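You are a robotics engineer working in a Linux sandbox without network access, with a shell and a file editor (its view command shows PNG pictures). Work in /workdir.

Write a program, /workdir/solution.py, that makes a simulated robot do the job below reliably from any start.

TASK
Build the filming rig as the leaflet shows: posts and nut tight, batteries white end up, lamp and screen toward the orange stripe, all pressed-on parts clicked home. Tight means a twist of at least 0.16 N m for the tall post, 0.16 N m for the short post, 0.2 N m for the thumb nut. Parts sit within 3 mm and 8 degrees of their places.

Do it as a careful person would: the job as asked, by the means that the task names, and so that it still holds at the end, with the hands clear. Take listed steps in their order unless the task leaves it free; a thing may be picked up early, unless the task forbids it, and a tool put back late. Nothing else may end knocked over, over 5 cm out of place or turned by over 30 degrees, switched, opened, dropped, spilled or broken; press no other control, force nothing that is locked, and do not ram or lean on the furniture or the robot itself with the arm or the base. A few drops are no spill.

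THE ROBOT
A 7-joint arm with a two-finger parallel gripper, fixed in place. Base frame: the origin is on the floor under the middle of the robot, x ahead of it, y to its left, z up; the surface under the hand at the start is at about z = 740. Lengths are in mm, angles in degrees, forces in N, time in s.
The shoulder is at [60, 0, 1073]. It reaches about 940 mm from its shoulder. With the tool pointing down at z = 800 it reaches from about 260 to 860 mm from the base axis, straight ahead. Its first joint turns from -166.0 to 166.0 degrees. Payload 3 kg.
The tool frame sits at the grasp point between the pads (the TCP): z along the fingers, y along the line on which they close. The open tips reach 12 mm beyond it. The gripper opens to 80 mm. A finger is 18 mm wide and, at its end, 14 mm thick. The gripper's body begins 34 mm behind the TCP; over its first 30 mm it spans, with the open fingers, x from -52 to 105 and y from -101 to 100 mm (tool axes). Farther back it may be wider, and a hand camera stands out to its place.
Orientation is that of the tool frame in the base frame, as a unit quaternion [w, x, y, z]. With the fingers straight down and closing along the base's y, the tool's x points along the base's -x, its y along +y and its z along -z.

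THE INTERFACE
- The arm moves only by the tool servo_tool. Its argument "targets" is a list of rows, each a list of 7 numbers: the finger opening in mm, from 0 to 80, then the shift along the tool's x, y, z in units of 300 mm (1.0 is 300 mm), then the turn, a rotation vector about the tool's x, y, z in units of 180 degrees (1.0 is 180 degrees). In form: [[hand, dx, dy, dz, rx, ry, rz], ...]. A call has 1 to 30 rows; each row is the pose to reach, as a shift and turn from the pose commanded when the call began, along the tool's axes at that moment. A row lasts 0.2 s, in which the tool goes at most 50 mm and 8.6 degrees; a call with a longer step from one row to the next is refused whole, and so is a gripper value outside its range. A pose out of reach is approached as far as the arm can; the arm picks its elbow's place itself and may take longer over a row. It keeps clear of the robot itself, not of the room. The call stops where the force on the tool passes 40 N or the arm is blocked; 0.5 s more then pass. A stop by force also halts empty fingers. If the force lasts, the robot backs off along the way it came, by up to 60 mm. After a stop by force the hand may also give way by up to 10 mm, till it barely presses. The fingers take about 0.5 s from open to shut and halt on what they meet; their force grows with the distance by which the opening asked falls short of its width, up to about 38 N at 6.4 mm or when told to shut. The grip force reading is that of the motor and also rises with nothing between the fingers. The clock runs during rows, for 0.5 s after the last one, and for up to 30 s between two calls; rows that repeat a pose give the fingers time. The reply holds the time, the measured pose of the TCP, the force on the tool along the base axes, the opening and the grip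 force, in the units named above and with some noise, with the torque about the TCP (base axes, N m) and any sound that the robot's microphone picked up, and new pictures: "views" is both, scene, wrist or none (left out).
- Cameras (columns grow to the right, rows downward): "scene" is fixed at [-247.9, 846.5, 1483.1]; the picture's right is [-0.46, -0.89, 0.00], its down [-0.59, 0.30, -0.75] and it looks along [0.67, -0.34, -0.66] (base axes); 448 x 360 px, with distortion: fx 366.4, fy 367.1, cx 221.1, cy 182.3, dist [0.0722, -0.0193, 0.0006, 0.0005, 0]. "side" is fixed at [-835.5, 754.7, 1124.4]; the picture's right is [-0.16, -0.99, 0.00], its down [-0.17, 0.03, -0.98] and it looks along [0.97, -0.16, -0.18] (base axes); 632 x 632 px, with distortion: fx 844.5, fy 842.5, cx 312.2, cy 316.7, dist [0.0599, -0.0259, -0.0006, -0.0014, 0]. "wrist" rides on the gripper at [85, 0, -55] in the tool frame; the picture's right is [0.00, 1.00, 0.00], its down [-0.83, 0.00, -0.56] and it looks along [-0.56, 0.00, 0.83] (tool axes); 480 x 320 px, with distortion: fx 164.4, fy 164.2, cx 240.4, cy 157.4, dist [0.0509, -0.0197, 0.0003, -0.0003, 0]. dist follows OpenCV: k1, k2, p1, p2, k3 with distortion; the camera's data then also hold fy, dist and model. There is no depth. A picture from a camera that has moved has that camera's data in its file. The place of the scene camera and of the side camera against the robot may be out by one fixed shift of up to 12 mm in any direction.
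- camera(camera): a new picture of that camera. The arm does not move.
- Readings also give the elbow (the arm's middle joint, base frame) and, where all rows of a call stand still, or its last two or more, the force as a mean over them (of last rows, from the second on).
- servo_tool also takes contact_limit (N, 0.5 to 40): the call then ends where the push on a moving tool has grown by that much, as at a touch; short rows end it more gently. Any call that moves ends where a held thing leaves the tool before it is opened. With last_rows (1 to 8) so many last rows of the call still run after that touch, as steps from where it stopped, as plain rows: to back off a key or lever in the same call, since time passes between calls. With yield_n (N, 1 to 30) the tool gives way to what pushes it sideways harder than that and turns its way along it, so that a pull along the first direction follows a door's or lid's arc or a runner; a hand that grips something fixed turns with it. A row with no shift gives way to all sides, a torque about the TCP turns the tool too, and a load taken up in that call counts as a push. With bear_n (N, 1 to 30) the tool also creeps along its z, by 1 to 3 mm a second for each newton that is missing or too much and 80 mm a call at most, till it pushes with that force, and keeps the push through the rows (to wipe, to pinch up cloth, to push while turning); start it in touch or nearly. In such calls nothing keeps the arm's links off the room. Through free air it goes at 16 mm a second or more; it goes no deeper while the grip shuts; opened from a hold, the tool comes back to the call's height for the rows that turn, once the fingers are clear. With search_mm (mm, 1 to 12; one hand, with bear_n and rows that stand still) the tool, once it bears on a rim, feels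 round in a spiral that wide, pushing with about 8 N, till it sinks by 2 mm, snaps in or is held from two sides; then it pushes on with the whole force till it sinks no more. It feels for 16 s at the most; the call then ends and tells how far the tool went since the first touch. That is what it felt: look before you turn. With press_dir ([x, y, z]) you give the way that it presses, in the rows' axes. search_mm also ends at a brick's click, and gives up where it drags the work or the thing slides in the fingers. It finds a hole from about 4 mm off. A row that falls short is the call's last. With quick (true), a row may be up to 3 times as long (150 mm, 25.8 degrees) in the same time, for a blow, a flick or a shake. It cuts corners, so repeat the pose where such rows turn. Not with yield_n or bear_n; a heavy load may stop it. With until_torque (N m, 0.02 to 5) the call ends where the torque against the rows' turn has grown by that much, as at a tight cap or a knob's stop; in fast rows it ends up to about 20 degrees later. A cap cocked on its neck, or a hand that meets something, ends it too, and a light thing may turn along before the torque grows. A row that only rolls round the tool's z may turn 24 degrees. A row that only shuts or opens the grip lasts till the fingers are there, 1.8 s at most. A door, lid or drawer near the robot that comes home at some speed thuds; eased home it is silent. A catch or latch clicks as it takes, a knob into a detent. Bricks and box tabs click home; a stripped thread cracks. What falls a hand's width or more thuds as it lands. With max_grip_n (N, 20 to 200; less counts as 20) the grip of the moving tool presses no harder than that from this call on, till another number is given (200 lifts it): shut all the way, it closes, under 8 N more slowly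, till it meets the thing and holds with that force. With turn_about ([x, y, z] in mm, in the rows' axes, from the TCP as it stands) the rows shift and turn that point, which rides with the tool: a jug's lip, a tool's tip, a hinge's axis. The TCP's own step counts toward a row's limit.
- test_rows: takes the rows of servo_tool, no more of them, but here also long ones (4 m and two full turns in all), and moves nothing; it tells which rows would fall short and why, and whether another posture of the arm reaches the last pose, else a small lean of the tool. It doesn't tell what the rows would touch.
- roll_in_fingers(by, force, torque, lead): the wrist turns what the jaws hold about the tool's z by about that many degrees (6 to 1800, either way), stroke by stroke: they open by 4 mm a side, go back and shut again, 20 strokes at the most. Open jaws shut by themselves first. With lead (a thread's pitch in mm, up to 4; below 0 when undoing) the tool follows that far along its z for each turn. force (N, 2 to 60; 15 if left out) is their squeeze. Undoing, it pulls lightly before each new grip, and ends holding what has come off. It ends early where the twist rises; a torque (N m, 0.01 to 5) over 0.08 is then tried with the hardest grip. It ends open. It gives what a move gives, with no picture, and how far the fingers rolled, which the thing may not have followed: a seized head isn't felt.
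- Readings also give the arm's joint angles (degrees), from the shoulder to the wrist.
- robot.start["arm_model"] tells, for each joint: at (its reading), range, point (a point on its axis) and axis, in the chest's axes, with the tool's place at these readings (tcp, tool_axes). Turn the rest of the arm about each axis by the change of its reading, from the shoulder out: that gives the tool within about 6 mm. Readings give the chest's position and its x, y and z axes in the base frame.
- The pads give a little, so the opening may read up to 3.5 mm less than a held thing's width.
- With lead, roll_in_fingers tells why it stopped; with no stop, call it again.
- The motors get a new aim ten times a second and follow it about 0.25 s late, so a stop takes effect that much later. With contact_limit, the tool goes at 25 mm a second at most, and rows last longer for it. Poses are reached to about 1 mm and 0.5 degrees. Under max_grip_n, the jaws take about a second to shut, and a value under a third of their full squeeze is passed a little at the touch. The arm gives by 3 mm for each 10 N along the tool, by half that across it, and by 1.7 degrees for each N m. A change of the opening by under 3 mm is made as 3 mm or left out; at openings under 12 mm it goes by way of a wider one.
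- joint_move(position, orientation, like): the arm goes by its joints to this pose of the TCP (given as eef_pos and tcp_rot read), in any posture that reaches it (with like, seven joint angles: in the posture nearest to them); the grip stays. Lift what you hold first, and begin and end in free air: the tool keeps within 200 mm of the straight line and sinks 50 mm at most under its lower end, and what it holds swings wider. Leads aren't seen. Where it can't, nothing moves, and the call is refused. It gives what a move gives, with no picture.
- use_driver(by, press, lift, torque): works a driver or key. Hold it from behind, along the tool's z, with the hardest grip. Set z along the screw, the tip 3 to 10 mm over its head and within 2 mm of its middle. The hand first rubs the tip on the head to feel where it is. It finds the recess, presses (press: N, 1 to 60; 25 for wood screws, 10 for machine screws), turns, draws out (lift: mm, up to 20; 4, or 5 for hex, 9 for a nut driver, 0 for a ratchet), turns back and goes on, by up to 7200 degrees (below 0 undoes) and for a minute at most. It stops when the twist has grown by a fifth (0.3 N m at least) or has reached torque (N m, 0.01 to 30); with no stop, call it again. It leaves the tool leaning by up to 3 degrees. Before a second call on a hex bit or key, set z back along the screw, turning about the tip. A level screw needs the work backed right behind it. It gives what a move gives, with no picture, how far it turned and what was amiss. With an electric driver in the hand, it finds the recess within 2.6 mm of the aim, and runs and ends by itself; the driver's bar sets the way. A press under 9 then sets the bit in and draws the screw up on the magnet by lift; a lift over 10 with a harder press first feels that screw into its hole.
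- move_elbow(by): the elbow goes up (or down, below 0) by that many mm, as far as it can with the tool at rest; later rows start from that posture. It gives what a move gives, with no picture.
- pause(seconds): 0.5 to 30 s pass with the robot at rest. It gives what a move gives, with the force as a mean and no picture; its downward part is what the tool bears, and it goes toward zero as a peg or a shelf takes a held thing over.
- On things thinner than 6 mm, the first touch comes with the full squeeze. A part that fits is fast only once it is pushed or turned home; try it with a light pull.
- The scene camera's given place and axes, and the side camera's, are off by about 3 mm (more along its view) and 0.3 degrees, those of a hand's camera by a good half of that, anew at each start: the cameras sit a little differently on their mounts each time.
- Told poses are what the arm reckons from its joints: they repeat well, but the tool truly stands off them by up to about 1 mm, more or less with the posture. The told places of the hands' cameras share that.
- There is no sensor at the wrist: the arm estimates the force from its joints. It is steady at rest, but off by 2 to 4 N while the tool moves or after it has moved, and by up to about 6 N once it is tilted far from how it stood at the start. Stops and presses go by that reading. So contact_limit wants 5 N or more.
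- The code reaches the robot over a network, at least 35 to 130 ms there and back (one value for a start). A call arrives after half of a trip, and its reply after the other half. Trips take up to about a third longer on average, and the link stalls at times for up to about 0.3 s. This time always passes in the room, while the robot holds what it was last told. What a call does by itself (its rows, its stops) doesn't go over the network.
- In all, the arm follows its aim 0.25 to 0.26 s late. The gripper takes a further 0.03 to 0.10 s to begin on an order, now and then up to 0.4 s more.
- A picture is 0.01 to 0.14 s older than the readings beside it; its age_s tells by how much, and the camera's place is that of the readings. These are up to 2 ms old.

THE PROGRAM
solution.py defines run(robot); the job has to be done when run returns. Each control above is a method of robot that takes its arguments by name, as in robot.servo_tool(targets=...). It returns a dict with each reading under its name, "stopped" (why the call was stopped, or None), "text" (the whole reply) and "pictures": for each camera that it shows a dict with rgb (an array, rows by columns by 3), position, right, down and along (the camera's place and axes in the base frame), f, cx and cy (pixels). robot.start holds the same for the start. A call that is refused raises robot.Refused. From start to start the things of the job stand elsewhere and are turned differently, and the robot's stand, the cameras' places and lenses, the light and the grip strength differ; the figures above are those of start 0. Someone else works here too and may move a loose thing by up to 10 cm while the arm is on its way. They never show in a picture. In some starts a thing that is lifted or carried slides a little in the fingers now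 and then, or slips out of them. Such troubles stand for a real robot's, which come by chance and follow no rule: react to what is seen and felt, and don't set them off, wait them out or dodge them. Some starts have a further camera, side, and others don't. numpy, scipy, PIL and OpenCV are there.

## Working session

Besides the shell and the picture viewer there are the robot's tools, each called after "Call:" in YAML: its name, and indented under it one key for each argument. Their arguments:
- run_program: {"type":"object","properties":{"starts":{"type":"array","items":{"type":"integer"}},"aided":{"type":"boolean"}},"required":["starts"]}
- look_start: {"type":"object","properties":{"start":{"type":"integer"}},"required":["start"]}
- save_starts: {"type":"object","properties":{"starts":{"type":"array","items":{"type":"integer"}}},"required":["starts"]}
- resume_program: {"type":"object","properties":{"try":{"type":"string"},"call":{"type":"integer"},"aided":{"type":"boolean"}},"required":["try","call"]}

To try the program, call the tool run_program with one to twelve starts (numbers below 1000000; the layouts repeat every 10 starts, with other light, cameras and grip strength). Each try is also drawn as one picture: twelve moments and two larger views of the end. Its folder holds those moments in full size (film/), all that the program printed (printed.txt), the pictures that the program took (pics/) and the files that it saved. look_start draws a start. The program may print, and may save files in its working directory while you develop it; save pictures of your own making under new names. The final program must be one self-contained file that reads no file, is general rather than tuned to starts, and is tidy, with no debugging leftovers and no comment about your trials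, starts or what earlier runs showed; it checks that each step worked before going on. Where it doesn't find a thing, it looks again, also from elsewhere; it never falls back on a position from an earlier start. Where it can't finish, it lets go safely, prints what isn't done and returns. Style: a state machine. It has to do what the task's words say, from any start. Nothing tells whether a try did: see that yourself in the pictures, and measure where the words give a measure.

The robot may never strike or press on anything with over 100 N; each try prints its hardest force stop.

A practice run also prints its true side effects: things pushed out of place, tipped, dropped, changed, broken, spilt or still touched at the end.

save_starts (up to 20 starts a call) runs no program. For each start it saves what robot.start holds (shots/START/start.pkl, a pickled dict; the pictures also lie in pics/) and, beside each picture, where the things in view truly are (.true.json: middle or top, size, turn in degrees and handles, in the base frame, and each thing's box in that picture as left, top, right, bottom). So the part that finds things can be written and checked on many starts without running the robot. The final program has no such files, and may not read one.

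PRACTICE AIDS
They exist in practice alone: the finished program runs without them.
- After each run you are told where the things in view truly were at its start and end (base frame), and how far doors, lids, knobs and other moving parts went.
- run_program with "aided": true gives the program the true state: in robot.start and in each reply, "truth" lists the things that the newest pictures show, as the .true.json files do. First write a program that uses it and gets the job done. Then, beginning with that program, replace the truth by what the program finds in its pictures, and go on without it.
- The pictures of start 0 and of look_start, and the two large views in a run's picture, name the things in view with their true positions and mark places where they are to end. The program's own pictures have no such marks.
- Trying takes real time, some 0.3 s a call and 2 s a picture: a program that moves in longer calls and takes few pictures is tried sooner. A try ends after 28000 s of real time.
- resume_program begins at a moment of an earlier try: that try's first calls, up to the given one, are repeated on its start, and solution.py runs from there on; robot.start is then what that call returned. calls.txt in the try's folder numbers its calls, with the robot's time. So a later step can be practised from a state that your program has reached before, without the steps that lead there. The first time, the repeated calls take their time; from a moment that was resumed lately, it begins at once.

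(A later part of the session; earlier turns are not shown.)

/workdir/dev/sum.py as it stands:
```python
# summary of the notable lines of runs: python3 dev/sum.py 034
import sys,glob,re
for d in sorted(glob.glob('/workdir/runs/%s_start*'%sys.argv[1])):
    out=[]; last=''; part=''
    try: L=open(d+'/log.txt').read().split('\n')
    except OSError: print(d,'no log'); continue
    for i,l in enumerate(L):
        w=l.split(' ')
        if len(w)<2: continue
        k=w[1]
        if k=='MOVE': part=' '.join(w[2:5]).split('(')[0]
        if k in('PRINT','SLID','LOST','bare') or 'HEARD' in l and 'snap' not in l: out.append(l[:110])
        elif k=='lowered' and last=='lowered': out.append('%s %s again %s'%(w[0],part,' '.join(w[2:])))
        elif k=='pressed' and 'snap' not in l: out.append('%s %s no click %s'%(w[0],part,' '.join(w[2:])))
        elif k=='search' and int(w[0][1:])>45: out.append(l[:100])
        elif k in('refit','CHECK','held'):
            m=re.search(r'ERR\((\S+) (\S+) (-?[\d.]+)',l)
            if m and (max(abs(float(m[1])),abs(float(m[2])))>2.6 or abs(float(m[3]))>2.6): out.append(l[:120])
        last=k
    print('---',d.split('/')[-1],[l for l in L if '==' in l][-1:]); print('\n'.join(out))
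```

Call:
run_program:
  starts: [40,42,43,44,45,46,48,49]
  aided: true

```text
start 40: the program ran to its end; ended at 117 s after 55 calls; force stops 0; side effects: rig lamp post is still touched; picture: runs/034_start40/film.png
truly, at the start (base frame, mm): rig plate middle [494.0, 590.0, 757.0], turned -41.0 degrees; phone cradle middle [188.0, 840.0, 788.0], turned -18.0 degrees; smartphone middle [778.0, 441.0, 781.0], turned -46.0 degrees; microphone middle [746.0, 340.0, 795.0], turned -46.0 degrees; lamp filter middle [744.0, 407.0, 790.0], turned -46.0 degrees; battery middle [670.0, 419.0, 770.0], turned -46.0 degrees; battery middle [704.0, 383.0, 770.0], turned -46.0 degrees; tall post middle [308.0, 758.0, 776.0], turned 128.0 degrees; short post middle [467.0, 385.0, 764.0], turned 115.0 degrees; thumb nut middle [343.0, 506.0, 749.0], turned 169.0 degrees; video lamp middle [348.0, 834.0, 777.0], turned -63.0 degrees; battery cover middle [249.0, 557.0, 749.0], turned -57.0 degrees; top clamp middle [423.0, 461.0, 751.0], turned -35.0 degrees; microphone holder middle [566.0, 308.0, 762.0], turned -35.0 degrees; windscreen middle [698.0, 268.0, 762.0], turned -76.0 degrees
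truly, at the end (base frame, mm): rig plate middle [494.0, 590.0, 757.0], turned -41.0 degrees; phone cradle middle [188.0, 840.0, 788.0], turned -18.0 degrees; smartphone middle [778.0, 441.0, 781.0], turned -46.0 degrees; microphone middle [746.0, 340.0, 795.0], turned -46.0 degrees; lamp filter middle [744.0, 407.0, 790.0], turned -46.0 degrees; battery middle [670.0, 419.0, 770.0], turned -46.0 degrees; battery middle [704.0, 383.0, 770.0], turned -46.0 degrees; tall post middle [310.0, 758.0, 777.0], turned 116.0 degrees; short post middle [467.0, 385.0, 764.0], turned 115.0 degrees; thumb nut middle [343.0, 506.0, 749.0], turned 169.0 degrees; video lamp middle [348.0, 834.0, 777.0], turned -63.0 degrees; battery cover middle [249.0, 557.0, 749.0], turned -57.0 degrees; top clamp middle [423.0, 461.0, 751.0], turned -35.0 degrees; microphone holder middle [566.0, 308.0, 762.0], turned -35.0 degrees; windscreen middle [698.0, 268.0, 762.0], turned -76.0 degrees; leaflet middle [645.0, 774.0, 873.0], turned -45.0 degrees
tall post, carry: the tall post left the fingers
halted

start 42: the program ran to its end; ended at 972 s after 306 calls; force stops 0; side effects: none; picture: runs/034_start42/film.png
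truly, at the start (base frame, mm): rig plate middle [473.0, 589.0, 757.0], turned -43.0 degrees; phone cradle middle [172.0, 745.0, 788.0], turned -71.0 degrees; smartphone middle [743.0, 474.0, 781.0], turned -42.0 degrees; microphone middle [717.0, 372.0, 795.0], turned -42.0 degrees; lamp filter middle [710.0, 438.0, 790.0], turned -42.0 degrees; battery middle [636.0, 446.0, 770.0], turned -42.0 degrees; battery middle [673.0, 412.0, 770.0], turned -42.0 degrees; tall post middle [452.0, 772.0, 776.0], turned 120.0 degrees; short post middle [563.0, 322.0, 764.0], turned 105.0 degrees; thumb nut middle [323.0, 544.0, 749.0], turned 131.0 degrees; video lamp middle [353.0, 820.0, 777.0], turned -59.0 degrees; battery cover middle [278.0, 792.0, 749.0], turned -25.0 degrees; top clamp middle [412.0, 458.0, 751.0], turned -47.0 degrees; microphone holder middle [632.0, 339.0, 762.0], turned -32.0 degrees; windscreen middle [668.0, 204.0, 762.0], turned -49.0 degrees
truly, at the end (base frame, mm): rig plate middle [472.0, 590.0, 757.0], turned -43.0 degrees; phone cradle middle [470.0, 589.0, 799.0], turned -42.0 degrees; smartphone middle [743.0, 474.0, 781.0], turned -42.0 degrees; microphone middle [717.0, 372.0, 795.0], turned -42.0 degrees; lamp filter middle [710.0, 438.0, 790.0], turned -42.0 degrees; battery middle [636.0, 446.0, 770.0], turned -42.0 degrees; battery middle [673.0, 412.0, 770.0], turned -42.0 degrees; tall post middle [380.0, 690.0, 788.0], turned 94.0 degrees; short post middle [578.0, 506.0, 775.0], turned 124.0 degrees; thumb nut middle [457.0, 574.0, 772.0], turned -113.0 degrees; video lamp middle [229.0, 681.0, 764.0], turned -51.0 degrees; battery cover middle [150.0, 668.0, 749.0], turned -23.0 degrees; top clamp middle [412.0, 458.0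, 751.0], turned -47.0 degrees; microphone holder middle [632.0, 339.0, 762.0], turned -32.0 degrees; windscreen middle [668.0, 204.0, 762.0], turned -49.0 degrees; leaflet middle [687.0, 735.0, 873.0], turned -42.0 degrees
lamp, carry: the arm was stopped on its way: stopped in row 5: the held thing left the tool; the commanded pose is now the measured one
halted

start 43: the program ran to its end; ended at 1410 s after 554 calls; force stops 0; side effects: none; picture: runs/034_start43/film.png
truly, at the start (base frame, mm): rig plate middle [511.0, 604.0, 757.0], turned -39.0 degrees; phone cradle middle [233.0, 826.0, 788.0], turned -95.0 degrees; smartphone middle [817.0, 451.0, 781.0], turned -53.0 degrees; microphone middle [773.0, 355.0, 795.0], turned -53.0 degrees; lamp filter middle [779.0, 422.0, 790.0], turned -53.0 degrees; battery middle [706.0, 443.0, 770.0], turned -53.0 degrees; battery middle [737.0, 403.0, 770.0], turned -53.0 degrees; tall post middle [291.0, 740.0, 776.0], turned 133.0 degrees; short post middle [510.0, 305.0, 764.0], turned 115.0 degrees; thumb nut middle [322.0, 546.0, 749.0], turned 145.0 degrees; video lamp middle [381.0, 827.0, 777.0], turned -19.0 degrees; battery cover middle [327.0, 615.0, 749.0], turned -52.0 degrees; top clamp middle [387.0, 520.0, 751.0], turned -34.0 degrees; microphone holder middle [540.0, 404.0, 762.0], turned -70.0 degrees; windscreen middle [613.0, 359.0, 762.0], turned -83.0 degrees
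truly, at the end (base frame, mm): rig plate middle [510.0, 603.0, 757.0], turned -39.0 degrees; phone cradle middle [508.0, 601.0, 799.0], turned -39.0 degrees; smartphone middle [522.0, 619.0, 798.0], turned -39.0 degrees; microphone middle [621.0, 527.0, 855.0], turned -8.0 degrees; lamp filter middle [398.0, 679.0, 861.0], turned -39.0 degrees; battery middle [401.0, 709.0, 873.0], turned 5.0 degrees; battery middle [426.0, 689.0, 873.0], turned 26.0 degrees; tall post middle [411.0, 696.0, 788.0], turned 126.0 degrees; short post middle [621.0, 526.0, 775.0], turned 122.0 degrees; thumb nut middle [496.0, 586.0, 772.0], turned -92.0 degrees; video lamp middle [409.0, 693.0, 849.0], turned -39.0 degrees; battery cover middle [414.0, 699.0, 896.0], turned -40.0 degrees; top clamp middle [525.0, 622.0, 838.0], turned -38.0 degrees; microphone holder middle [621.0, 526.0, 809.0], turned -78.0 degrees; windscreen middle [621.0, 527.0, 899.0], turned -33.0 degrees
The rig is built.

start 44: the program ran to its end; ended at 108 s after 47 calls; force stops 0; side effects: none; picture: runs/034_start44/film.png
truly, at the start (base frame, mm): rig plate middle [530.0, 577.0, 757.0], turned -40.0 degrees; phone cradle middle [183.0, 769.0, 788.0], turned -78.0 degrees; smartphone middle [788.0, 418.0, 781.0], turned -56.0 degrees; microphone middle [739.0, 324.0, 795.0], turned -56.0 degrees; lamp filter middle [748.0, 391.0, 790.0], turned -56.0 degrees; battery middle [677.0, 415.0, 770.0], turned -56.0 degrees; battery middle [705.0, 374.0, 770.0], turned -56.0 degrees; tall post middle [426.0, 786.0, 776.0], turned 131.0 degrees; short post middle [477.0, 420.0, 764.0], turned 170.0 degrees; thumb nut middle [332.0, 511.0, 749.0], turned 136.0 degrees; video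 lamp middle [353.0, 835.0, 777.0], turned -21.0 degrees; battery cover middle [353.0, 725.0, 749.0], turned -39.0 degrees; top clamp middle [431.0, 455.0, 751.0], turned -77.0 degrees; microphone holder middle [482.0, 351.0, 762.0], turned -61.0 degrees; windscreen middle [572.0, 229.0, 762.0], turned -36.0 degrees
truly, at the end (base frame, mm): rig plate middle [530.0, 577.0, 757.0], turned -40.0 degrees; phone cradle middle [183.0, 769.0, 788.0], turned -78.0 degrees; smartphone middle [788.0, 418.0, 781.0], turned -56.0 degrees; microphone middle [739.0, 324.0, 795.0], turned -56.0 degrees; lamp filter middle [748.0, 391.0, 790.0], turned -56.0 degrees; battery middle [677.0, 415.0, 770.0], turned -56.0 degrees; battery middle [705.0, 374.0, 770.0], turned -56.0 degrees; tall post middle [426.0, 786.0, 776.0], turned 131.0 degrees; short post middle [477.0, 420.0, 764.0], turned 170.0 degrees; thumb nut middle [332.0, 511.0, 749.0], turned 136.0 degrees; video lamp middle [353.0, 835.0, 777.0], turned -21.0 degrees; battery cover middle [353.0, 725.0, 749.0], turned -39.0 degrees; top clamp middle [431.0, 455.0, 751.0], turned -77.0 degrees; microphone holder middle [482.0, 351.0, 762.0], turned -61.0 degrees; windscreen middle [572.0, 229.0, 762.0], turned -36.0 degrees
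tall post, plan: no way to go on was found
tall post, plan: no way to go on was found
tall post, plan: no way to go on was found
tall post, plan: no way to go on was found
tall post, plan: no way to go on was found
tall post, plan: no way to go on was found
Not done: tall post, short post, cradle, nut, lamp, holder, left battery, right battery, filter, cover, phone, microphone, windscreen, clamp

start 45: the program ran to its end; ended at 1789 s after 708 calls; force stops 0; side effects: none; picture: runs/034_start45/film.png
truly, at the start (base frame, mm): rig plate middle [508.0, 594.0, 757.0], turned -52.0 degrees; phone cradle middle [193.0, 822.0, 788.0], turned -55.0 degrees; smartphone middle [810.0, 438.0, 781.0], turned -38.0 degrees; microphone middle [792.0, 334.0, 795.0], turned -38.0 degrees; lamp filter middle [780.0, 400.0, 790.0], turned -38.0 degrees; battery middle [705.0, 401.0, 770.0], turned -38.0 degrees; battery middle [745.0, 371.0, 770.0], turned -38.0 degrees; tall post middle [315.0, 687.0, 776.0], turned 123.0 degrees; short post middle [552.0, 375.0, 764.0], turned 145.0 degrees; thumb nut middle [325.0, 550.0, 749.0], turned 155.0 degrees; video lamp middle [355.0, 826.0, 777.0], turned -34.0 degrees; battery cover middle [211.0, 642.0, 749.0], turned -45.0 degrees; top clamp middle [431.0, 485.0, 751.0], turned -46.0 degrees; microphone holder middle [453.0, 328.0, 762.0], turned -34.0 degrees; windscreen middle [641.0, 189.0, 762.0], turned -48.0 degrees
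truly, at the end (base frame, mm): rig plate middle [516.0, 573.0, 757.0], turned -51.0 degrees; phone cradle middle [514.0, 571.0, 799.0], turned -50.0 degrees; smartphone middle [810.0, 438.0, 781.0], turned -38.0 degrees; microphone middle [792.0, 334.0, 795.0], turned -38.0 degrees; lamp filter middle [780.0, 400.0, 790.0], turned -38.0 degrees; battery middle [705.0, 401.0, 770.0], turned -38.0 degrees; battery middle [745.0, 371.0, 770.0], turned -38.0 degrees; tall post middle [438.0, 683.0, 788.0], turned 105.0 degrees; short post middle [609.0, 475.0, 775.0], turned 156.0 degrees; thumb nut middle [499.0, 559.0, 772.0], turned -93.0 degrees; video lamp middle [355.0, 826.0, 777.0], turned -34.0 degrees; battery cover middle [211.0, 642.0, 749.0], turned -45.0 degrees; top clamp middle [431.0, 485.0, 751.0], turned -46.0 degrees; microphone holder middle [453.0, 328.0, 762.0], turned -34.0 degrees; windscreen middle [641.0, 189.0, 762.0], turned -48.0 degrees
lamp, plan: not found: lamp
lamp, plan: not found: lamp
lamp, plan: not found: lamp
lamp, plan: not found: lamp
lamp, plan: not found: lamp
lamp, plan: not found: lamp
Not done: lamp, holder, left battery, right battery, filter, cover, phone, microphone, windscreen, clamp

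start 46: the program ran to its end; ended at 1499 s after 637 calls; force stops 0; side effects: none; picture: runs/034_start46/film.png
truly, at the start (base frame, mm): rig plate middle [527.0, 611.0, 757.0], turned -48.0 degrees; phone cradle middle [173.0, 778.0, 788.0], turned -81.0 degrees; smartphone middle [792.0, 434.0, 781.0], turned -33.0 degrees; microphone middle [783.0, 329.0, 795.0], turned -33.0 degrees; lamp filter middle [766.0, 394.0, 790.0], turned -33.0 degrees; battery middle [691.0, 389.0, 770.0], turned -33.0 degrees; battery middle [733.0, 362.0, 770.0], turned -33.0 degrees; tall post middle [263.0, 745.0, 776.0], turned 148.0 degrees; short post middle [606.0, 392.0, 764.0], turned 129.0 degrees; thumb nut middle [313.0, 488.0, 749.0], turned 102.0 degrees; video lamp middle [382.0, 790.0, 777.0], turned -47.0 degrees; battery cover middle [255.0, 552.0, 749.0], turned -43.0 degrees; top clamp middle [342.0, 580.0, 751.0], turned -53.0 degrees; microphone holder middle [581.0, 344.0, 762.0], turned -29.0 degrees; windscreen middle [658.0, 315.0, 762.0], turned -38.0 degrees
truly, at the end (base frame, mm): rig plate middle [533.0, 584.0, 757.0], turned -43.0 degrees; phone cradle middle [532.0, 581.0, 799.0], turned -43.0 degrees; smartphone middle [548.0, 598.0, 798.0], turned -43.0 degrees; microphone middle [640.0, 499.0, 855.0], turned -12.0 degrees; lamp filter middle [426.0, 667.0, 861.0], turned -43.0 degrees; battery middle [431.0, 696.0, 873.0], turned 2.0 degrees; battery middle [456.0, 674.0, 873.0], turned 44.0 degrees; tall post middle [441.0, 683.0, 788.0], turned -164.0 degrees; short post middle [639.0, 499.0, 775.0], turned 153.0 degrees; thumb nut middle [518.0, 567.0, 772.0], turned -136.0 degrees; video lamp middle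 [438.0, 680.0, 849.0], turned -43.0 degrees; battery cover middle [444.0, 685.0, 896.0], turned -43.0 degrees; top clamp middle [550.0, 601.0, 838.0], turned -43.0 degrees; microphone holder middle [639.0, 499.0, 809.0], turned -12.0 degrees; windscreen middle [640.0, 499.0, 899.0], turned -22.0 degrees
cover, grip: the fingers did not get the cover
The rig is built.

start 48: the program ran to its end; ended at 301 s after 102 calls; force stops 0; side effects: none; picture: runs/034_start48/film.png
truly, at the start (base frame, mm): rig plate middle [507.0, 581.0, 757.0], turned -39.0 degrees; phone cradle middle [277.0, 845.0, 788.0], turned -39.0 degrees; smartphone middle [792.0, 447.0, 781.0], turned -43.0 degrees; microphone middle [765.0, 345.0, 795.0], turned -43.0 degrees; lamp filter middle [759.0, 412.0, 790.0], turned -43.0 degrees; battery middle [685.0, 420.0, 770.0], turned -43.0 degrees; battery middle [721.0, 386.0, 770.0], turned -43.0 degrees; tall post middle [340.0, 701.0, 776.0], turned 127.0 degrees; short post middle [472.0, 318.0, 764.0], turned 106.0 degrees; thumb nut middle [311.0, 541.0, 749.0], turned 99.0 degrees; video lamp middle [368.0, 794.0, 777.0], turned -49.0 degrees; battery cover middle [269.0, 594.0, 749.0], turned -56.0 degrees; top clamp middle [471.0, 445.0, 751.0], turned -64.0 degrees; microphone holder middle [592.0, 298.0, 762.0], turned -31.0 degrees; windscreen middle [652.0, 335.0, 762.0], turned -62.0 degrees
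truly, at the end (base frame, mm): rig plate middle [507.0, 581.0, 757.0], turned -39.0 degrees; phone cradle middle [277.0, 845.0, 788.0], turned -39.0 degrees; smartphone middle [792.0, 447.0, 781.0], turned -43.0 degrees; microphone middle [765.0, 345.0, 795.0], turned -43.0 degrees; lamp filter middle [759.0, 412.0, 790.0], turned -43.0 degrees; battery middle [685.0, 420.0, 770.0], turned -43.0 degrees; battery middle [721.0, 386.0, 770.0], turned -43.0 degrees; tall post middle [408.0, 674.0, 788.0], turned 119.0 degrees; short post middle [549.0, 349.0, 753.0], turned 26.0 degrees; thumb nut middle [311.0, 541.0, 749.0], turned 99.0 degrees; video lamp middle [368.0, 794.0, 777.0], turned -49.0 degrees; battery cover middle [269.0, 594.0, 749.0], turned -56.0 degrees; top clamp middle [471.0, 445.0, 751.0], turned -64.0 degrees; microphone holder middle [592.0, 298.0, 762.0], turned -31.0 degrees; windscreen middle [652.0, 335.0, 762.0], turned -62.0 degrees; parts block middle [759.0, 412.0, 752.0], turned -43.0 degrees
short post, carry: the arm was stopped on its way: stopped in row 7: the held thing left the tool; the commanded pose is now the measured one
halted

start 49: the program ran to its end; ended at 1327 s after 471 calls; force stops 0; side effects: none; picture: runs/034_start49/film.png
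truly, at the start (base frame, mm): rig plate middle [515.0, 628.0, 757.0], turned -48.0 degrees; phone cradle middle [166.0, 841.0, 788.0], turned -22.0 degrees; smartphone middle [801.0, 413.0, 781.0], turned -59.0 degrees; microphone middle [748.0, 322.0, 795.0], turned -59.0 degrees; lamp filter middle [760.0, 388.0, 790.0], turned -59.0 degrees; battery middle [691.0, 416.0, 770.0], turned -59.0 degrees; battery middle [716.0, 373.0, 770.0], turned -59.0 degrees; tall post middle [344.0, 743.0, 776.0], turned 152.0 degrees; short post middle [544.0, 307.0, 764.0], turned 135.0 degrees; thumb nut middle [276.0, 573.0, 749.0], turned 158.0 degrees; video lamp middle [370.0, 821.0, 777.0], turned -41.0 degrees; battery cover middle [212.0, 614.0, 749.0], turned -15.0 degrees; top clamp middle [426.0, 435.0, 751.0], turned -58.0 degrees; microphone holder middle [608.0, 323.0, 762.0], turned -52.0 degrees; windscreen middle [680.0, 266.0, 762.0], turned -31.0 degrees; parts block middle [760.0, 388.0, 752.0], turned -59.0 degrees
truly, at the end (base frame, mm): rig plate middle [530.0, 586.0, 757.0], turned -42.0 degrees; phone cradle middle [528.0, 585.0, 799.0], turned -42.0 degrees; smartphone middle [801.0, 413.0, 781.0], turned -59.0 degrees; microphone middle [748.0, 322.0, 795.0], turned -59.0 degrees; lamp filter middle [760.0, 388.0, 790.0], turned -59.0 degrees; battery middle [691.0, 416.0, 770.0], turned -59.0 degrees; battery middle [716.0, 373.0, 770.0], turned -59.0 degrees; tall post middle [436.0, 684.0, 788.0], turned 139.0 degrees; short post middle [637.0, 503.0, 775.0], turned 155.0 degrees; thumb nut middle [515.0, 570.0, 772.0], turned -99.0 degrees; video lamp middle [385.0, 841.0, 777.0], turned -35.0 degrees; battery cover middle [212.0,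 614.0, 749.0], turned -15.0 degrees; top clamp middle [426.0, 435.0, 751.0], turned -58.0 degrees; microphone holder middle [608.0, 323.0, 762.0], turned -52.0 degrees; windscreen middle [680.0, 266.0, 762.0], turned -31.0 degrees
tall post, grip: the fingers met something on their way to the plate
tall post, grip: the fingers met something on their way to the plate
tall post, grip: the fingers met something on their way to the plate
tall post, grip: the fingers met something on their way to the plate
tall post, grip: the fingers met something on their way to the plate
lamp, plan: no way to go on was found
lamp, plan: no way to go on was found
lamp, plan: no way to go on was found
lamp, plan: no way to go on was found
lamp, plan: no way to go on was found
lamp, plan: no way to go on was found
Not done: lamp, holder, left battery, right battery, filter, cover, phone, microphone, windscreen, clamp
```

```bash
cd /workdir && ls && wc -l src/*.py dev/*.py && ls runs | tail -20 && python3 dev/sum.py 034 | head -150
```

```text
dev
pics
runs
shots
solution.py
src
start0
   241 src/a_geometry.py
   110 src/b_parts.py
   259 src/c_vision.py
    66 src/d_search.py
   169 src/e_arm.py
   178 src/f_bench.py
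   183 src/g_finder.py
   217 src/h_planner.py
   347 src/i_builder.py
    11 dev/cal.py
    25 dev/col.py
    13 dev/col2.py
    19 dev/data.py
    13 dev/det.py
    21 dev/det2.py
    21 dev/det3.py
     7 dev/ed.py
     9 dev/exp.py
    35 dev/f1.py
    35 dev/f1g.py
    14 dev/f2.py
    75 dev/fit0.py
    75 dev/fitg.py
    17 dev/geo.py
    16 dev/hand.py
    52 dev/hooks.py
    14 dev/lay.py
    15 dev/leaf.py
    36 dev/lib.py
    38 dev/lib2.py
     9 dev/mk.py
    54 dev/mo.py
    17 dev/mont.py
    23 dev/ov.py
    43 dev/plan.py
     9 dev/rect.py
    20 dev/sum.py
    18 dev/top.py
  2524 total
027_start1
027_start7
028_start1
029_start1
030_start1
030_start7
031_start1
032_start7
033_start30
033_start31
033_start32
033_start33
034_start40
034_start42
034_start43
034_start44
034_start45
034_start46
034_start48
034_start49
--- 034_start40 ['#54 == RECOVER tall post real 121s sim 117']
#54 LOST tall post 11.0 [309. 761. 818.] None
#54 PRINT tall post, carry: the tall post left the fingers
#55 PRINT halted
--- 034_start42 ['#305 == RECOVER lamp real 542s sim 972']
#262 CHECK nut s0.71 n92 c0.68 d(0.1 1.5 -3.6|-0.0 0.0 0.0) ERR(-0.1 2.8 -2.5)
#264 refit cover s0.50 n182 c0.57 d(0.6 1.7 0.0|-0.0 -0.0 0.0) ERR(0.4 4.2 0.6 y-0.7)
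#273 held cover s0.62 n84 c0.30 d(10.1 -0.0 -9.1|0.0 7.0 -0.0) s0 0.57 w59.5 ERR(1.7 3.8 0.9 y-0.2)
#305 PRINT lamp, carry: the arm was stopped on its way: stopped in row 5: the held thing left the tool; the co
#306 PRINT halted
--- 034_start43 ['#553 == FINISH block real 745s sim 1405']
#88 CHECK tall post s0.51 n279 c0.88 d(-1.3 1.0 -2.8|0.0 -0.0 -0.0) ERR(-1.9 0.9 -2.8)
#99 SLID short post ERR(0.3 0.8 -0.4 t1/3)
#255 CHECK nut s0.72 n92 c0.52 d(0.4 1.7 -3.6|-0.0 0.0 -0.0) ERR(-0.3 1.0 -2.9)
#384 refit filter s0.33 n124 c0.84 d(-0.1 0.0 0.0|0.0 0.0 -0.0) ERR(0.9 3.9 0.3 y0.8 t6/0)
#392 held filter s0.77 n116 c1.00 d(5.2 0.2 2.4|-0.3 -3.9 0.0) s0 0.44 w25.2 ERR(1.3 2.8 0.3 y0.4 t7/0)
#392 SLID filter ERR(-0.5 1.1 -2.0 y0.4 t7/4)
#519 MOUNT clamp  again [-0.1  2.2 -1.9] [-2. -3.  3.]
#547 refit block s0.10 n790 c0.69 d(-5.7 -0.7 0.0|-0.0 0.0 0.0) ERR(-29.5 44.9 0.2 y0.1)
#553 search block 0.71:0.49 0.71 0.12 0.12 0.15 0.29 ERR(-1.0 -0.2 0.2 y0.2)
#554 PRINT The rig is built.
--- 034_start44 ['#45 == FINISH tall post real 112s sim 84']
#45 PRINT tall post, plan: no way to go on was found
#45 PRINT tall post, plan: no way to go on was found
#45 PRINT tall post, plan: no way to go on was found
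#45 PRINT tall post, plan: no way to go on was found
#45 PRINT tall post, plan: no way to go on was found
#45 PRINT tall post, plan: no way to go on was found
#47 PRINT Not done: tall post, short post, cradle, nut, lamp, holder, left battery, right battery, filter, cov
--- 034_start45 ['#707 == FINISH lamp real 860s sim 1779']
#78 search lamp 0.15:0.10 0.08 0.14 0.11 0.15 0.04 ERR(-24.5 -721.6 1.4 y-10.7)
#126 search lamp 0.15:0.09 0.08 0.11 0.14 0.05 0.01 ERR(13.1 -758.8 1.4 y-10.4)
#202 search lamp 0.22:0.16 0.20 0.07 0.05 0.02 0.04 ERR(3.2 -749.4 1.4 y-11.3)
#213 SLID short post ERR(1.4 2.1 0.2 t0/3)
#279 search lamp 0.12:0.11 0.03 0.11 0.05 0.11 0.12 ERR(-20.9 -722.4 1.4 y-11.3)
#333 search lamp 0.12:0.06 0.09 0.09 0.12 0.09 0.05 ERR(-28.1 -715.8 1.4 y-11.2)
#472 search lamp 0.16:0.07 0.09 0.15 0.05 0.14 0.10 ERR(14.7 -760.4 1.4 y-10.6)
#472 PRINT lamp, plan: not found: lamp
#510 search lamp 0.18:0.11 0.17 0.10 0.07 0.04 0.14 ERR(11.9 -757.8 1.4 y-10.8)
#510 PRINT lamp, plan: not found: lamp
#548 search lamp 0.15:0.11 0.13 0.08 0.12 0.04 0.05 ERR(18.3 -764.1 1.4 y-10.7)
#548 PRINT lamp, plan: not found: lamp
#586 search lamp 0.13:0.13 0.04 0.05 0.10 0.05 0.12 ERR(25.8 -765.3 1.4 y-11.1)
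#586 PRINT lamp, plan: not found: lamp
#624 search lamp 0.25:0.18 0.25 0.06 0.08 0.02 0.05 ERR(5.3 -751.5 1.4 y-10.9)
#626 refit lamp s0.08 n211 c0.37 d(-2.5 1.6 0.0|0.0 0.0 -2.8) ERR(2.7 -749.9 1.4 y-13.8)
#630 refit lamp s0.17 n476 c0.64 d(0.7 -0.2 0.0|-0.0 0.0 0.3) ERR(5.9 -751.7 1.4 y-10.6)
#637 search lamp 0.08:0.08 0.06 0.06 0.07 0.06 0.05 ERR(-128.4 -616.0 1.4 y-9.6)
#669 search lamp 0.15:0.13 0.07 0.15 0.11 0.09 0.03 ERR(-0.9 -745.1 1.4 y-10.7)
#669 PRINT lamp, plan: not found: lamp
#707 search lamp 0.13:0.05 0.11 0.07 0.13 0.11 0.11 ERR(54.8 -793.7 1.4 y-10.7)
#707 PRINT lamp, plan: not found: lamp
#708 PRINT Not done: lamp, holder, left battery, right battery, filter, cover, phone, microphone, windscreen, 
--- 034_start46 ['#636 == FINISH block real 813s sim 1494']
#440 refit filter s0.36 n125 c0.83 d(-0.4 0.3 -0.0|0.0 -0.0 0.0) ERR(2.2 3.0 0.2 y0.6 t6/0)
#449 SLID filter ERR(0.8 0.4 4.7 y0.3 t6/2)
#474 PRINT cover, grip: the fingers did not get the cover
#484 refit cover s0.00 n418 c0.00 d(0.0 0.0 0.0|-0.0 -0.0 -0.0) ERR(31.9 41.6 0.1 y12.7)
#490 search cover 0.68:0.68 0.68 0.16 0.09 0.07 0.08 ERR(-0.1 -0.1 0.1 y0.3)
#492 refit cover s0.43 n187 c0.98 d(2.9 2.1 -0.0|-0.0 0.0 0.2) ERR(2.8 2.0 0.1 y0.4)
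#500 SLID cover ERR(-1.5 -1.6 1.7 y0.1)
#637 PRINT The rig is built.
--- 034_start48 ['#101 == RECOVER short post real 213s sim 301']
#101 PRINT short post, carry: the arm was stopped on its way: stopped in row 7: the held thing left the tool; 
#102 PRINT halted
--- 034_start49 ['#470 == FINISH lamp real 697s sim 1323']
#78 search lamp 0.13:0.05 0.12 0.02 0.11 0.12 0.10 ERR(-4.1 -747.1 0.1 y-4.3)
#83 PRINT tall post, grip: the fingers met something on their way to the plate
#121 search lamp 0.24:0.12 0.06 0.16 0.04 0.20 0.10 ERR(-21.8 -740.1 0.1 y-3.7)
#129 PRINT tall post, grip: the fingers met something on their way to the plate
#143 PRINT tall post, grip: the fingers met something on their way to the plate
#157 PRINT tall post, grip: the fingers met something on their way to the plate
#171 PRINT tall post, grip: the fingers met something on their way to the plate
#241 CHECK tall post s0.54 n280 c0.87 d(-0.5 0.8 -1.8|-0.0 -0.0 -0.0) ERR(0.4 0.1 -2.7)
#470 CHECK nut s0.77 n94 c0.68 d(0.1 1.3 -2.9|-0.0 -0.0 0.0) ERR(1.2 -0.1 -3.1)
#470 PRINT lamp, plan: no way to go on was found
#470 PRINT lamp, plan: no way to go on was found
#470 PRINT lamp, plan: no way to go on was found
#470 PRINT lamp, plan: no way to go on was found
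#470 PRINT lamp, plan: no way to go on was found
#470 PRINT lamp, plan: no way to go on was found
#471 PRINT Not done: lamp, holder, left battery, right battery, filter, cover, phone, microphone, windscreen, 
```

```bash
cd /workdir && cat src/a_geometry.py src/b_parts.py
```

```text
"""Builds the filming rig with a 7-joint arm and its hand camera.

Lengths are in mm, angles in degrees. A pose is a 4 x 4 matrix in the robot's base frame.
"""
import copy
import itertools
from collections import Counter
from dataclasses import dataclass
from enum import Enum, auto
from functools import cached_property, lru_cache

import cv2
import numpy as np
from scipy.spatial import ConvexHull
from scipy.spatial.transform import Rotation

# ---------------------------------------------------------------- geometry

X, Y, Z = np.eye(3)
DOWN = np.diag([-1.0, 1.0, -1.0])


def pose(position=(0, 0, 0), rotation=None):
    matrix = np.eye(4)
    matrix[:3, 3] = position
    if rotation is not None:
        matrix[:3, :3] = rotation
    return matrix


def turn(axis, degrees):
    return cv2.Rodrigues(np.radians(np.asarray(axis, float) * degrees))[0]


def upright(x=0, y=0, z=0, yaw=0):
    return pose((x, y, z), turn(Z, yaw))


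def tool_at(position, heading, lean=0.0):
    """The hand points down with its camera behind it, seen along heading, and leans its fingers ahead."""
    return pose(position, turn(Z, heading) @ turn(Y, -lean) @ DOWN)


def twist(vector):
    """The pose of a small shift and turn, given as six numbers."""
    return pose(vector[:3], turn(vector[3:], 1))


def inverse(matrix):
    return cv2.invert(matrix)[1]


def apply(matrix, points):
    return np.asarray(points, float) @ matrix[:3, :3].T + matrix[:3, 3]


def shifted(matrix, shift):
    return pose(shift) @ matrix


def unit(vectors):
    return vectors / np.maximum(np.linalg.norm(vectors, axis=-1, keepdims=True), 1e-9)


def wrap(angle, period=360):
    return (angle + period / 2) % period - period / 2


def direction(degrees):
    return np.array([np.cos(np.radians(degrees)), np.sin(np.radians(degrees)), 0.0])


def angle_of(vector):
    return float(np.degrees(np.arctan2(vector[1], vector[0])))


def yaw_of(matrix):
    return angle_of((matrix[0, 0] + matrix[1, 1], matrix[1, 0] - matrix[0, 1]))


def tilt_of(matrix):
    return float(np.degrees(np.arccos(np.clip(matrix[2, 2], -1, 1))))


def distance(a, b):
    return float(np.linalg.norm(a[:3, 3] - b[:3, 3]))


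@dataclass(frozen=True)
class Solid:
    """A box, or a cylinder along z, with its colour. A flat one is a mark on a face."""
    low: tuple
    high: tuple
    round: bool = False
    colour: str = "dark"
    facing: tuple = None


def box(x, y, z, colour="dark", facing=None):
    """x, y and z are ranges; a single number is a width about zero."""
    spans = [(-s / 2, s / 2) if np.isscalar(s) else s for s in (x, y, z)]
    return Solid(*zip(*spans), False, colour, facing)


def rod(diameter, z, colour="dark", at=(0, 0), facing=None):
    r = diameter / 2
    return Solid((at[0] - r, at[1] - r, z[0]), (at[0] + r, at[1] + r, z[1]), True, colour, facing)


class Shape:
    """A rigid thing made of solids, with sample points along its edges and on its faces."""

    def __init__(self, *solids, spacing=2.5):
        self.solids = solids
        self.spacing = spacing
        bodies = [s for s in solids if s.facing is None]
        low, high = np.array([s.low for s in bodies], float), np.array([s.high for s in bodies], float)
        self.middles, self.halves = (low + high) / 2, (high - low) / 2
        self.round = np.array([s.round for s in bodies])
        self.low, self.high = low.min(0), high.max(0)
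        self.middle = (self.low + self.high) / 2
        self.radius = np.linalg.norm(self.high - self.low) / 2

    @cached_property
    def edges(self):
        """Rows of point, tangent and the normals of the two faces that meet there; and each row's colour."""
        return self._by_colour(self._edges_of)

    @cached_property
    def faces(self):
        """Points on the faces, and their colours."""
        return self._by_colour(self._faces_of)

    @cached_property
    def cloud(self):
        return np.concatenate([self.edges[0][::2, 0], self.faces[0]])

    @cached_property
    def corners(self):
        return np.concatenate([self.middles + self.halves * signs for signs in itertools.product((1, -1), repeat=3)])

    @cached_property
    def tips(self):
        """The corners of the boxes, and points on the rims of the cylinders."""
        scale = np.where(self.round[:, None], (0.707, 0.707, 1), 1)
        return np.concatenate([self.middles + self.halves * scale * signs for signs in itertools.product((1, -1), repeat=3)])

    def gap(self, points):
        """The signed distance of each point from the shape."""
        offsets = np.asarray(points, float).T[:, None] - self.middles.T[..., None]
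        x, y, z = np.abs(offsets) - self.halves.T[..., None]
        x[self.round], y[self.round] = np.hypot(*offsets[:2, self.round]) - self.halves[self.round, :1], -1e3
        outside = np.sqrt(np.maximum(x, 0) ** 2 + np.maximum(y, 0) ** 2 + np.maximum(z, 0) ** 2)
        return (outside + np.minimum(np.maximum(np.maximum(x, y), z), 0)).min(0)

    def hits(self, origin, rays, shrink=0.0):
        """For each ray and solid, the multiple of the ray at which it enters; inf if it misses."""
        start, halves = origin - self.middles, self.halves - shrink
        rays = np.where(np.abs(rays) < 1e-9, 1e-9, rays)[:, None]
        first, second = (-halves - start) / rays, (halves - start) / rays
        enter, leave = np.minimum(first, second).max(2), np.maximum(first, second).min(2)
        if self.round.any():
            a = (rays[..., :2] ** 2).sum(2)
            b = (rays[..., :2] * start[:, :2]).sum(2)
            square = b * b - a * ((start[:, :2] ** 2).sum(1) - halves[:, 0] ** 2)
            root = np.sqrt(np.maximum(square, 0))
            enter = np.where(self.round, np.maximum(enter, (-b - root) / a), enter)
            leave = np.where(self.round, np.minimum(leave, (-b + root) / a), leave)
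        return np.where((enter < leave) & (enter > 0), enter, np.inf)

    def hides(self, origin, points, shrink=0.25):
        return self.hits(origin, points - origin, shrink).min(1) < 1

    def _fractions(self, length):
        count = int(np.clip(length / self.spacing + 0.37, 1, 40))
        return (np.arange(count) + 0.5) / count

    def _by_colour(self, sample):
        samples = [sample(solid) for solid in self.solids]
        return np.concatenate(samples), np.repeat([s.colour for s in self.solids], [len(s) for s in samples])

    def _edges_of(self, solid):
        middle, half = np.add(solid.low, solid.high) / 2, np.subtract(solid.high, solid.low) / 2
        found = []
        if solid.round:
            for share in self._fractions(2.5 * np.pi * half[0]):
                out = direction(360 * share)
                found += [(middle + out * half[0] + Z * half[2] * side, np.cross(Z, out), out, Z * side)
                          for side in ((1, -1) if solid.facing is None else (1,))]
        else:
            for along, (a, b) in zip(range(3), ((1, 2), (2, 0), (0, 1))):
                sides = [(1,) if half[k] == 0 else (1, -1) for k in (a, b)]
                for sa, sb in itertools.product(*sides) if half[along] else ():
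                    axis, na, nb = np.eye(3)[along], np.eye(3)[a] * sa, np.eye(3)[b] * sb
                    found += [(middle + (na + nb + axis * (2 * share - 1)) * half, axis, na, nb)
                              for share in self._fractions(2 * half[along])]
        found = np.array(found)
        if solid.facing is not None:
            found[:, 2] = found[:, 3] = solid.facing
        elif not any(s.colour != solid.colour for s in self.solids if s.facing is None and self._touch(s, solid)):
            point, _, na, nb = found.transpose(1, 0, 2)
            covered = [self.gap(point + 0.3 * (na * i + nb * j)) < 0 for i, j in ((1, -1), (-1, 1), (1, 1))]
            found = found[np.sum(covered, axis=0) % 2 == 0]
        return found

    def _faces_of(self, solid):
        middle, half = np.add(solid.low, solid.high) / 2, np.subtract(solid.high, solid.low) / 2
        areas = 4 * np.roll(half, 1) * np.roll(half, 2)
        random = np.random.default_rng(0)
        count = int(4 * np.sqrt(areas.sum()))
        spots = random.uniform(-0.8, 0.8, (count, 3))
        sides = random.choice(3, count, p=areas / areas.sum())
        spots[np.arange(count), sides] = random.choice((-1, 1), count)
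        if solid.round:
            spots[:, :2] = unit(spots[:, :2]) * np.abs(spots[:, :2]).max(1, keepdims=True)
        points = middle + spots * half
        for other in self.solids:
            if other is not solid and solid.facing is None:
                points = points[Shape(Solid(other.low, other.high, other.round)).gap(points) > 0.1]
        return points

    @staticmethod
    def _touch(a, b):
        return np.all(np.minimum(a.high, b.high) >= np.maximum(a.low, b.low))

    def outline(self, eye):
        """Points and tangents of the edges that can be seen from eye."""
        point, tangent, na, nb = self.edges[0].transpose(1, 0, 2)
        sight = unit(eye - point)
        faces = np.maximum((na * sight).sum(1), (nb * sight).sum(1)) > 0.03
        points, tangents = [point[faces]], [tangent[faces]]
        for middle, half in zip(self.middles[self.round], self.halves[self.round]):
            toward = eye[:2] - middle[:2]
            if np.hypot(*toward) > half[0] * 1.05:
                spread = np.degrees(np.arccos(half[0] / np.hypot(*toward)))
                heights = np.outer(2 * self._fractions(2 * half[2]) - 1, Z * half[2])
                for side in (spread, -spread):
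                    points.append(middle + direction(angle_of(toward) + side) * half[0] + heights)
                    tangents.append(np.tile(Z, (len(heights), 1)))
        points, tangents = np.concatenate(points), np.concatenate(tangents)
        return points, tangents, ~self.hides(eye, points)


# ---------------------------------------------------------------- the parts
# A part's frame lies at the middle of its foot; its front (stripe, screen, lip) faces -y.

UP, FRONT = (0, 0, 1), (0, -1, 0)
PLATE_TOP = 11.2
BOSS, LAMP_STUD, MIC_STUD = (0, -21.5), (-135, 10.5), (135, 10.5)

BATTERY = Shape(rod(14, (0, 36), "green"), rod(14, (36, 49), "white"), spacing=2)
SHAPES = {
    "plate": Shape(box(329.2, (-52.6, 59.8), (3, PLATE_TOP)), box(329, (-59.8, -52.6), (3, PLATE_TOP), "orange"),
                   rod(6.3, (PLATE_TOP, 23.4), "steel", LAMP_STUD), rod(6.3, (PLATE_TOP, 23.4), "steel", MIC_STUD),
                   box(12, (-27.5, -15.5), (PLATE_TOP, 21.7), "steel"), rod(6.3, (21.7, 33), "steel", BOSS)),
    "leaflet": Shape(box(423, (0, 3), (0, 305), "paper"), spacing=8),
    "block": Shape(box(170, 130, (0, 23.8), "wood"), box(168, 4, (23.8, 23.8), "any", UP),
                   box(168, (43.3, 52.7), (23.8, 23.8), "any", UP), rod(15.2, (23.8, 23.8), "any", (-60, -45), UP),
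                   rod(15.2, (23.8, 23.8), "any", (-10, -45), UP)),
    "lamp": Shape(box(83.7, (-15.9, 24), (0, 75.2)), box(69.6, (-23.6, -15.9), (0, 8.5)),
                  box((34.8, 41.85), (-23.6, -15.9), (0, 75)), box((-41.85, -34.8), (-23.6, -15.9), (0, 75)),
                  box(69.4, (-15.9, -15.9), (8.8, 71), "white", FRONT),
                  rod(15.2, (75.2, 75.2), at=(16, 8), facing=UP), rod(15.2, (75.2, 75.2), at=(-16, 8), facing=UP)),
    "cradle": Shape(box(44, (-35.4, 36), (0, 12.2)), box(44, (28.7, 36), (12.2, 83.8)),
                    box(43.6, (15, 19), (12.2, 23.2), "orange"), rod(5.8, (83.8, 95.3), "steel", (0, 32.3)),
                    box(13.4, (-25.7, -12.3), (12.2, 12.2), facing=UP)),
    "nut": Shape(rod(24.7, (0, 18.2), "gold"), spacing=2),
    "short post": Shape(rod(26.2, (0, 31.5), "any"), rod(24.4, (31.5, 34.8), "red"), rod(11.8, (34.8, 47.8), "any"),
                        spacing=2),
    "holder": Shape(rod(31.8, (0, 45.1), "white"), rod(23.3, (45.1, 45.1), "any", facing=UP), spacing=2),
    "cover": Shape(box(59.5, 23.4, (0, 14.6), "any"), box(59.5, 23.4, (14.6, 17.8), "grey"), spacing=2),
    "windscreen": Shape(rod(38, (0, 38.5)), rod(27, (38.5, 43.5)), spacing=2),
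    "clamp": Shape(box(35.7, 27.8, (8.3, 22.2)), box(35.6, (-13.8, -9.3), (0, 8.3), "orange"),
                   box(35.7, (9.8, 13.9), (0, 8.3)), rod(7.4, (22.2, 22.2), at=(0, 5.1), facing=UP), spacing=2),
    "tall post": Shape(rod(26.2, (0, 56.5), "any"), rod(24.4, (56.5, 59.8), "steel"), rod(11.8, (59.8, 72.8), "steel"),
                       spacing=2),
    "left battery": BATTERY,
    "right battery": BATTERY,
    "filter": Shape(box(76, 3.2, (0, 68), "amber"), box(25.5, 3.2, (68, 73.4), "amber"),
                    box(25.5, 12, (73.4, 88), "amber")),
    "phone": Shape(box(146, 8.2, (0, 70.5), "teal"), box(140, (-4.1, -4.1), (3, 67.5), "any", FRONT)),
    "microphone": Shape(rod(19.8, (0, 72), "any"), rod(16, (72, 94)), rod(10, (94, 98.2)), spacing=2),
}
ROUND = {name for name, shape in SHAPES.items() if shape.round.all()}
LEANING = pose((0, 0, 4), turn(X, -30))  # how the leaflet stands
IN_BLOCK = {"left battery": upright(-60, -45, 6), "right battery": upright(-10, -45, 6),
            "microphone": upright(50, -45, 6), "filter": upright(0, 0, 6), "phone": upright(0, 48, 6)}
IN_SLOTS = ("filter", "phone")  # these can slide along their slots in the block
LOOSE = [name for name in SHAPES if name not in IN_BLOCK]  # what stands on the table at first


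@dataclass(frozen=True)
class Grip:
    """Where the pads go, the width between them, and the axis along which they close (None: any level one)."""
    point: tuple
    width: float
    across: str = None
    force: float = 200
    squash: float = 3.5

    @property
    def opening(self):
        return min(self.width + 13, 80)

    def fits(self, width):
        return self.width - self.squash < width < self.width + 2.5

    def grasps(self, leans):
        """Poses of the tool in the part's frame."""
        headings = {None: range(0, 360, 15), "x": (90, 270), "y": (0, 180)}[self.across]
        return [tool_at(self.point, heading, lean) for heading in headings for lean in leans]


@dataclass(frozen=True)
class Step:
    """How a part joins its base. Heights count from its seat: it meets the base at entry and sinks freely to rest."""
    base: str
    seat: tuple
    joint: str
    entry: float
    rest: float
    grips: tuple
    shy: float = 0  # keeps the part this far in front of its base on the way down to the entry
    pecks: tuple = ()  # where to try a part that would jam if it were rubbed round to find its way in


BATTERY_GRIPS = (Grip((0, 0, 49), 14),)
STEPS = {  # in the leaflet's order
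    "tall post": Step("plate", (*LAMP_STUD, PLATE_TOP), "screw", 12.2, 4, (Grip((0, 0, 47), 25.6),)),
    "short post": Step("plate", (*MIC_STUD, PLATE_TOP), "screw", 12.2, 4, (Grip((0, 0, 23), 25.6),)),
    "cradle": Step("plate", (0, -2.5, PLATE_TOP), "slot", 22, 0,
                   (Grip((0, 32.3, 72), 44, "x"), Grip((0, 32.3, 73), 7.3, "y"))),
    "nut": Step("plate", (*BOSS, 23.3), "screw", 9.8, 6, (Grip((0, 0, 15.5), 24.7), Grip((0, 0, 17.5), 24.7))),
    "lamp": Step("tall post", (0, -4.3, 59.5), "snap", 13.5, 3, (Grip((0, 4.3, 56), 39.9, "y"),)),
    "holder": Step("short post", (0, 0, 34.5), "snap", 13, 6, (Grip((0, 0, 32), 31.8),)),
    "left battery": Step("lamp", (-16, 8, 37), "slot", 38, 3.5, BATTERY_GRIPS),
    "right battery": Step("lamp", (16, 8, 37), "slot", 38, 3.5, BATTERY_GRIPS),
    "filter": Step("lamp", (0, -17.6, 6), "slot", 63, 0, (Grip((0, 0, 84), 25.5, "x"), Grip((0, 0, 84), 12, "y")),
                   shy=2.5, pecks=((0, 1), (1, 0.6), (-1, 0.6), (2, 0.6), (-2, 0.6), (0, 2))),
    "cover": Step("lamp", (0, 8, 75.3), "snap", 11, 2, (Grip((0, 0, 15), 59.5, "x"), Grip((0, 0, 17.5), 59.5, "x"),
                                                        Grip((0, 0, 17.5), 23.4, "y"))),
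    "phone": Step("cradle", (0, 24, 12), "slot", 11.5, 0, (Grip((-37, 0, 59), 8.2, "y"), Grip((37, 0, 59), 8.2, "y")),
                  shy=4, pecks=((0, 1), (0, 2), (0, -1))),
    "microphone": Step("holder", (0, 0, 19), "slot", 26, 0, (Grip((0, 0, 86), 16),)),
    "windscreen": Step("microphone", (0, 0, 72), "snap", 26, 2, (Grip((0, 0, 29), 38, force=20, squash=18),)),
    "clamp": Step("cradle", (0, 27.1, 76.3), "snap", 11, 3, (Grip((0, 0, 17), 27.8, "y"), Grip((0, 3.5, 21), 35.7, "x"))),
}
STUD_GRIPS = {"tall post": Grip((*LAMP_STUD, 28), 6.3), "short post": Grip((*MIC_STUD, 28), 6.3)}
NEAR_GRIPS = {"lamp": [Grip((x, -32.5, z), 7, "x") for x in (-38.3, 38.3) for z in (40, 55)],
              "cradle": [Grip((0, y, 18), 44, "x") for y in (0, -22)]}  # to draw a part by that is too far to lift
PUSH_GRIPS = [Grip((x, -82, 19), width, "x") for x, width in ((0, 67), (20, 50), (-20, 50))]
```

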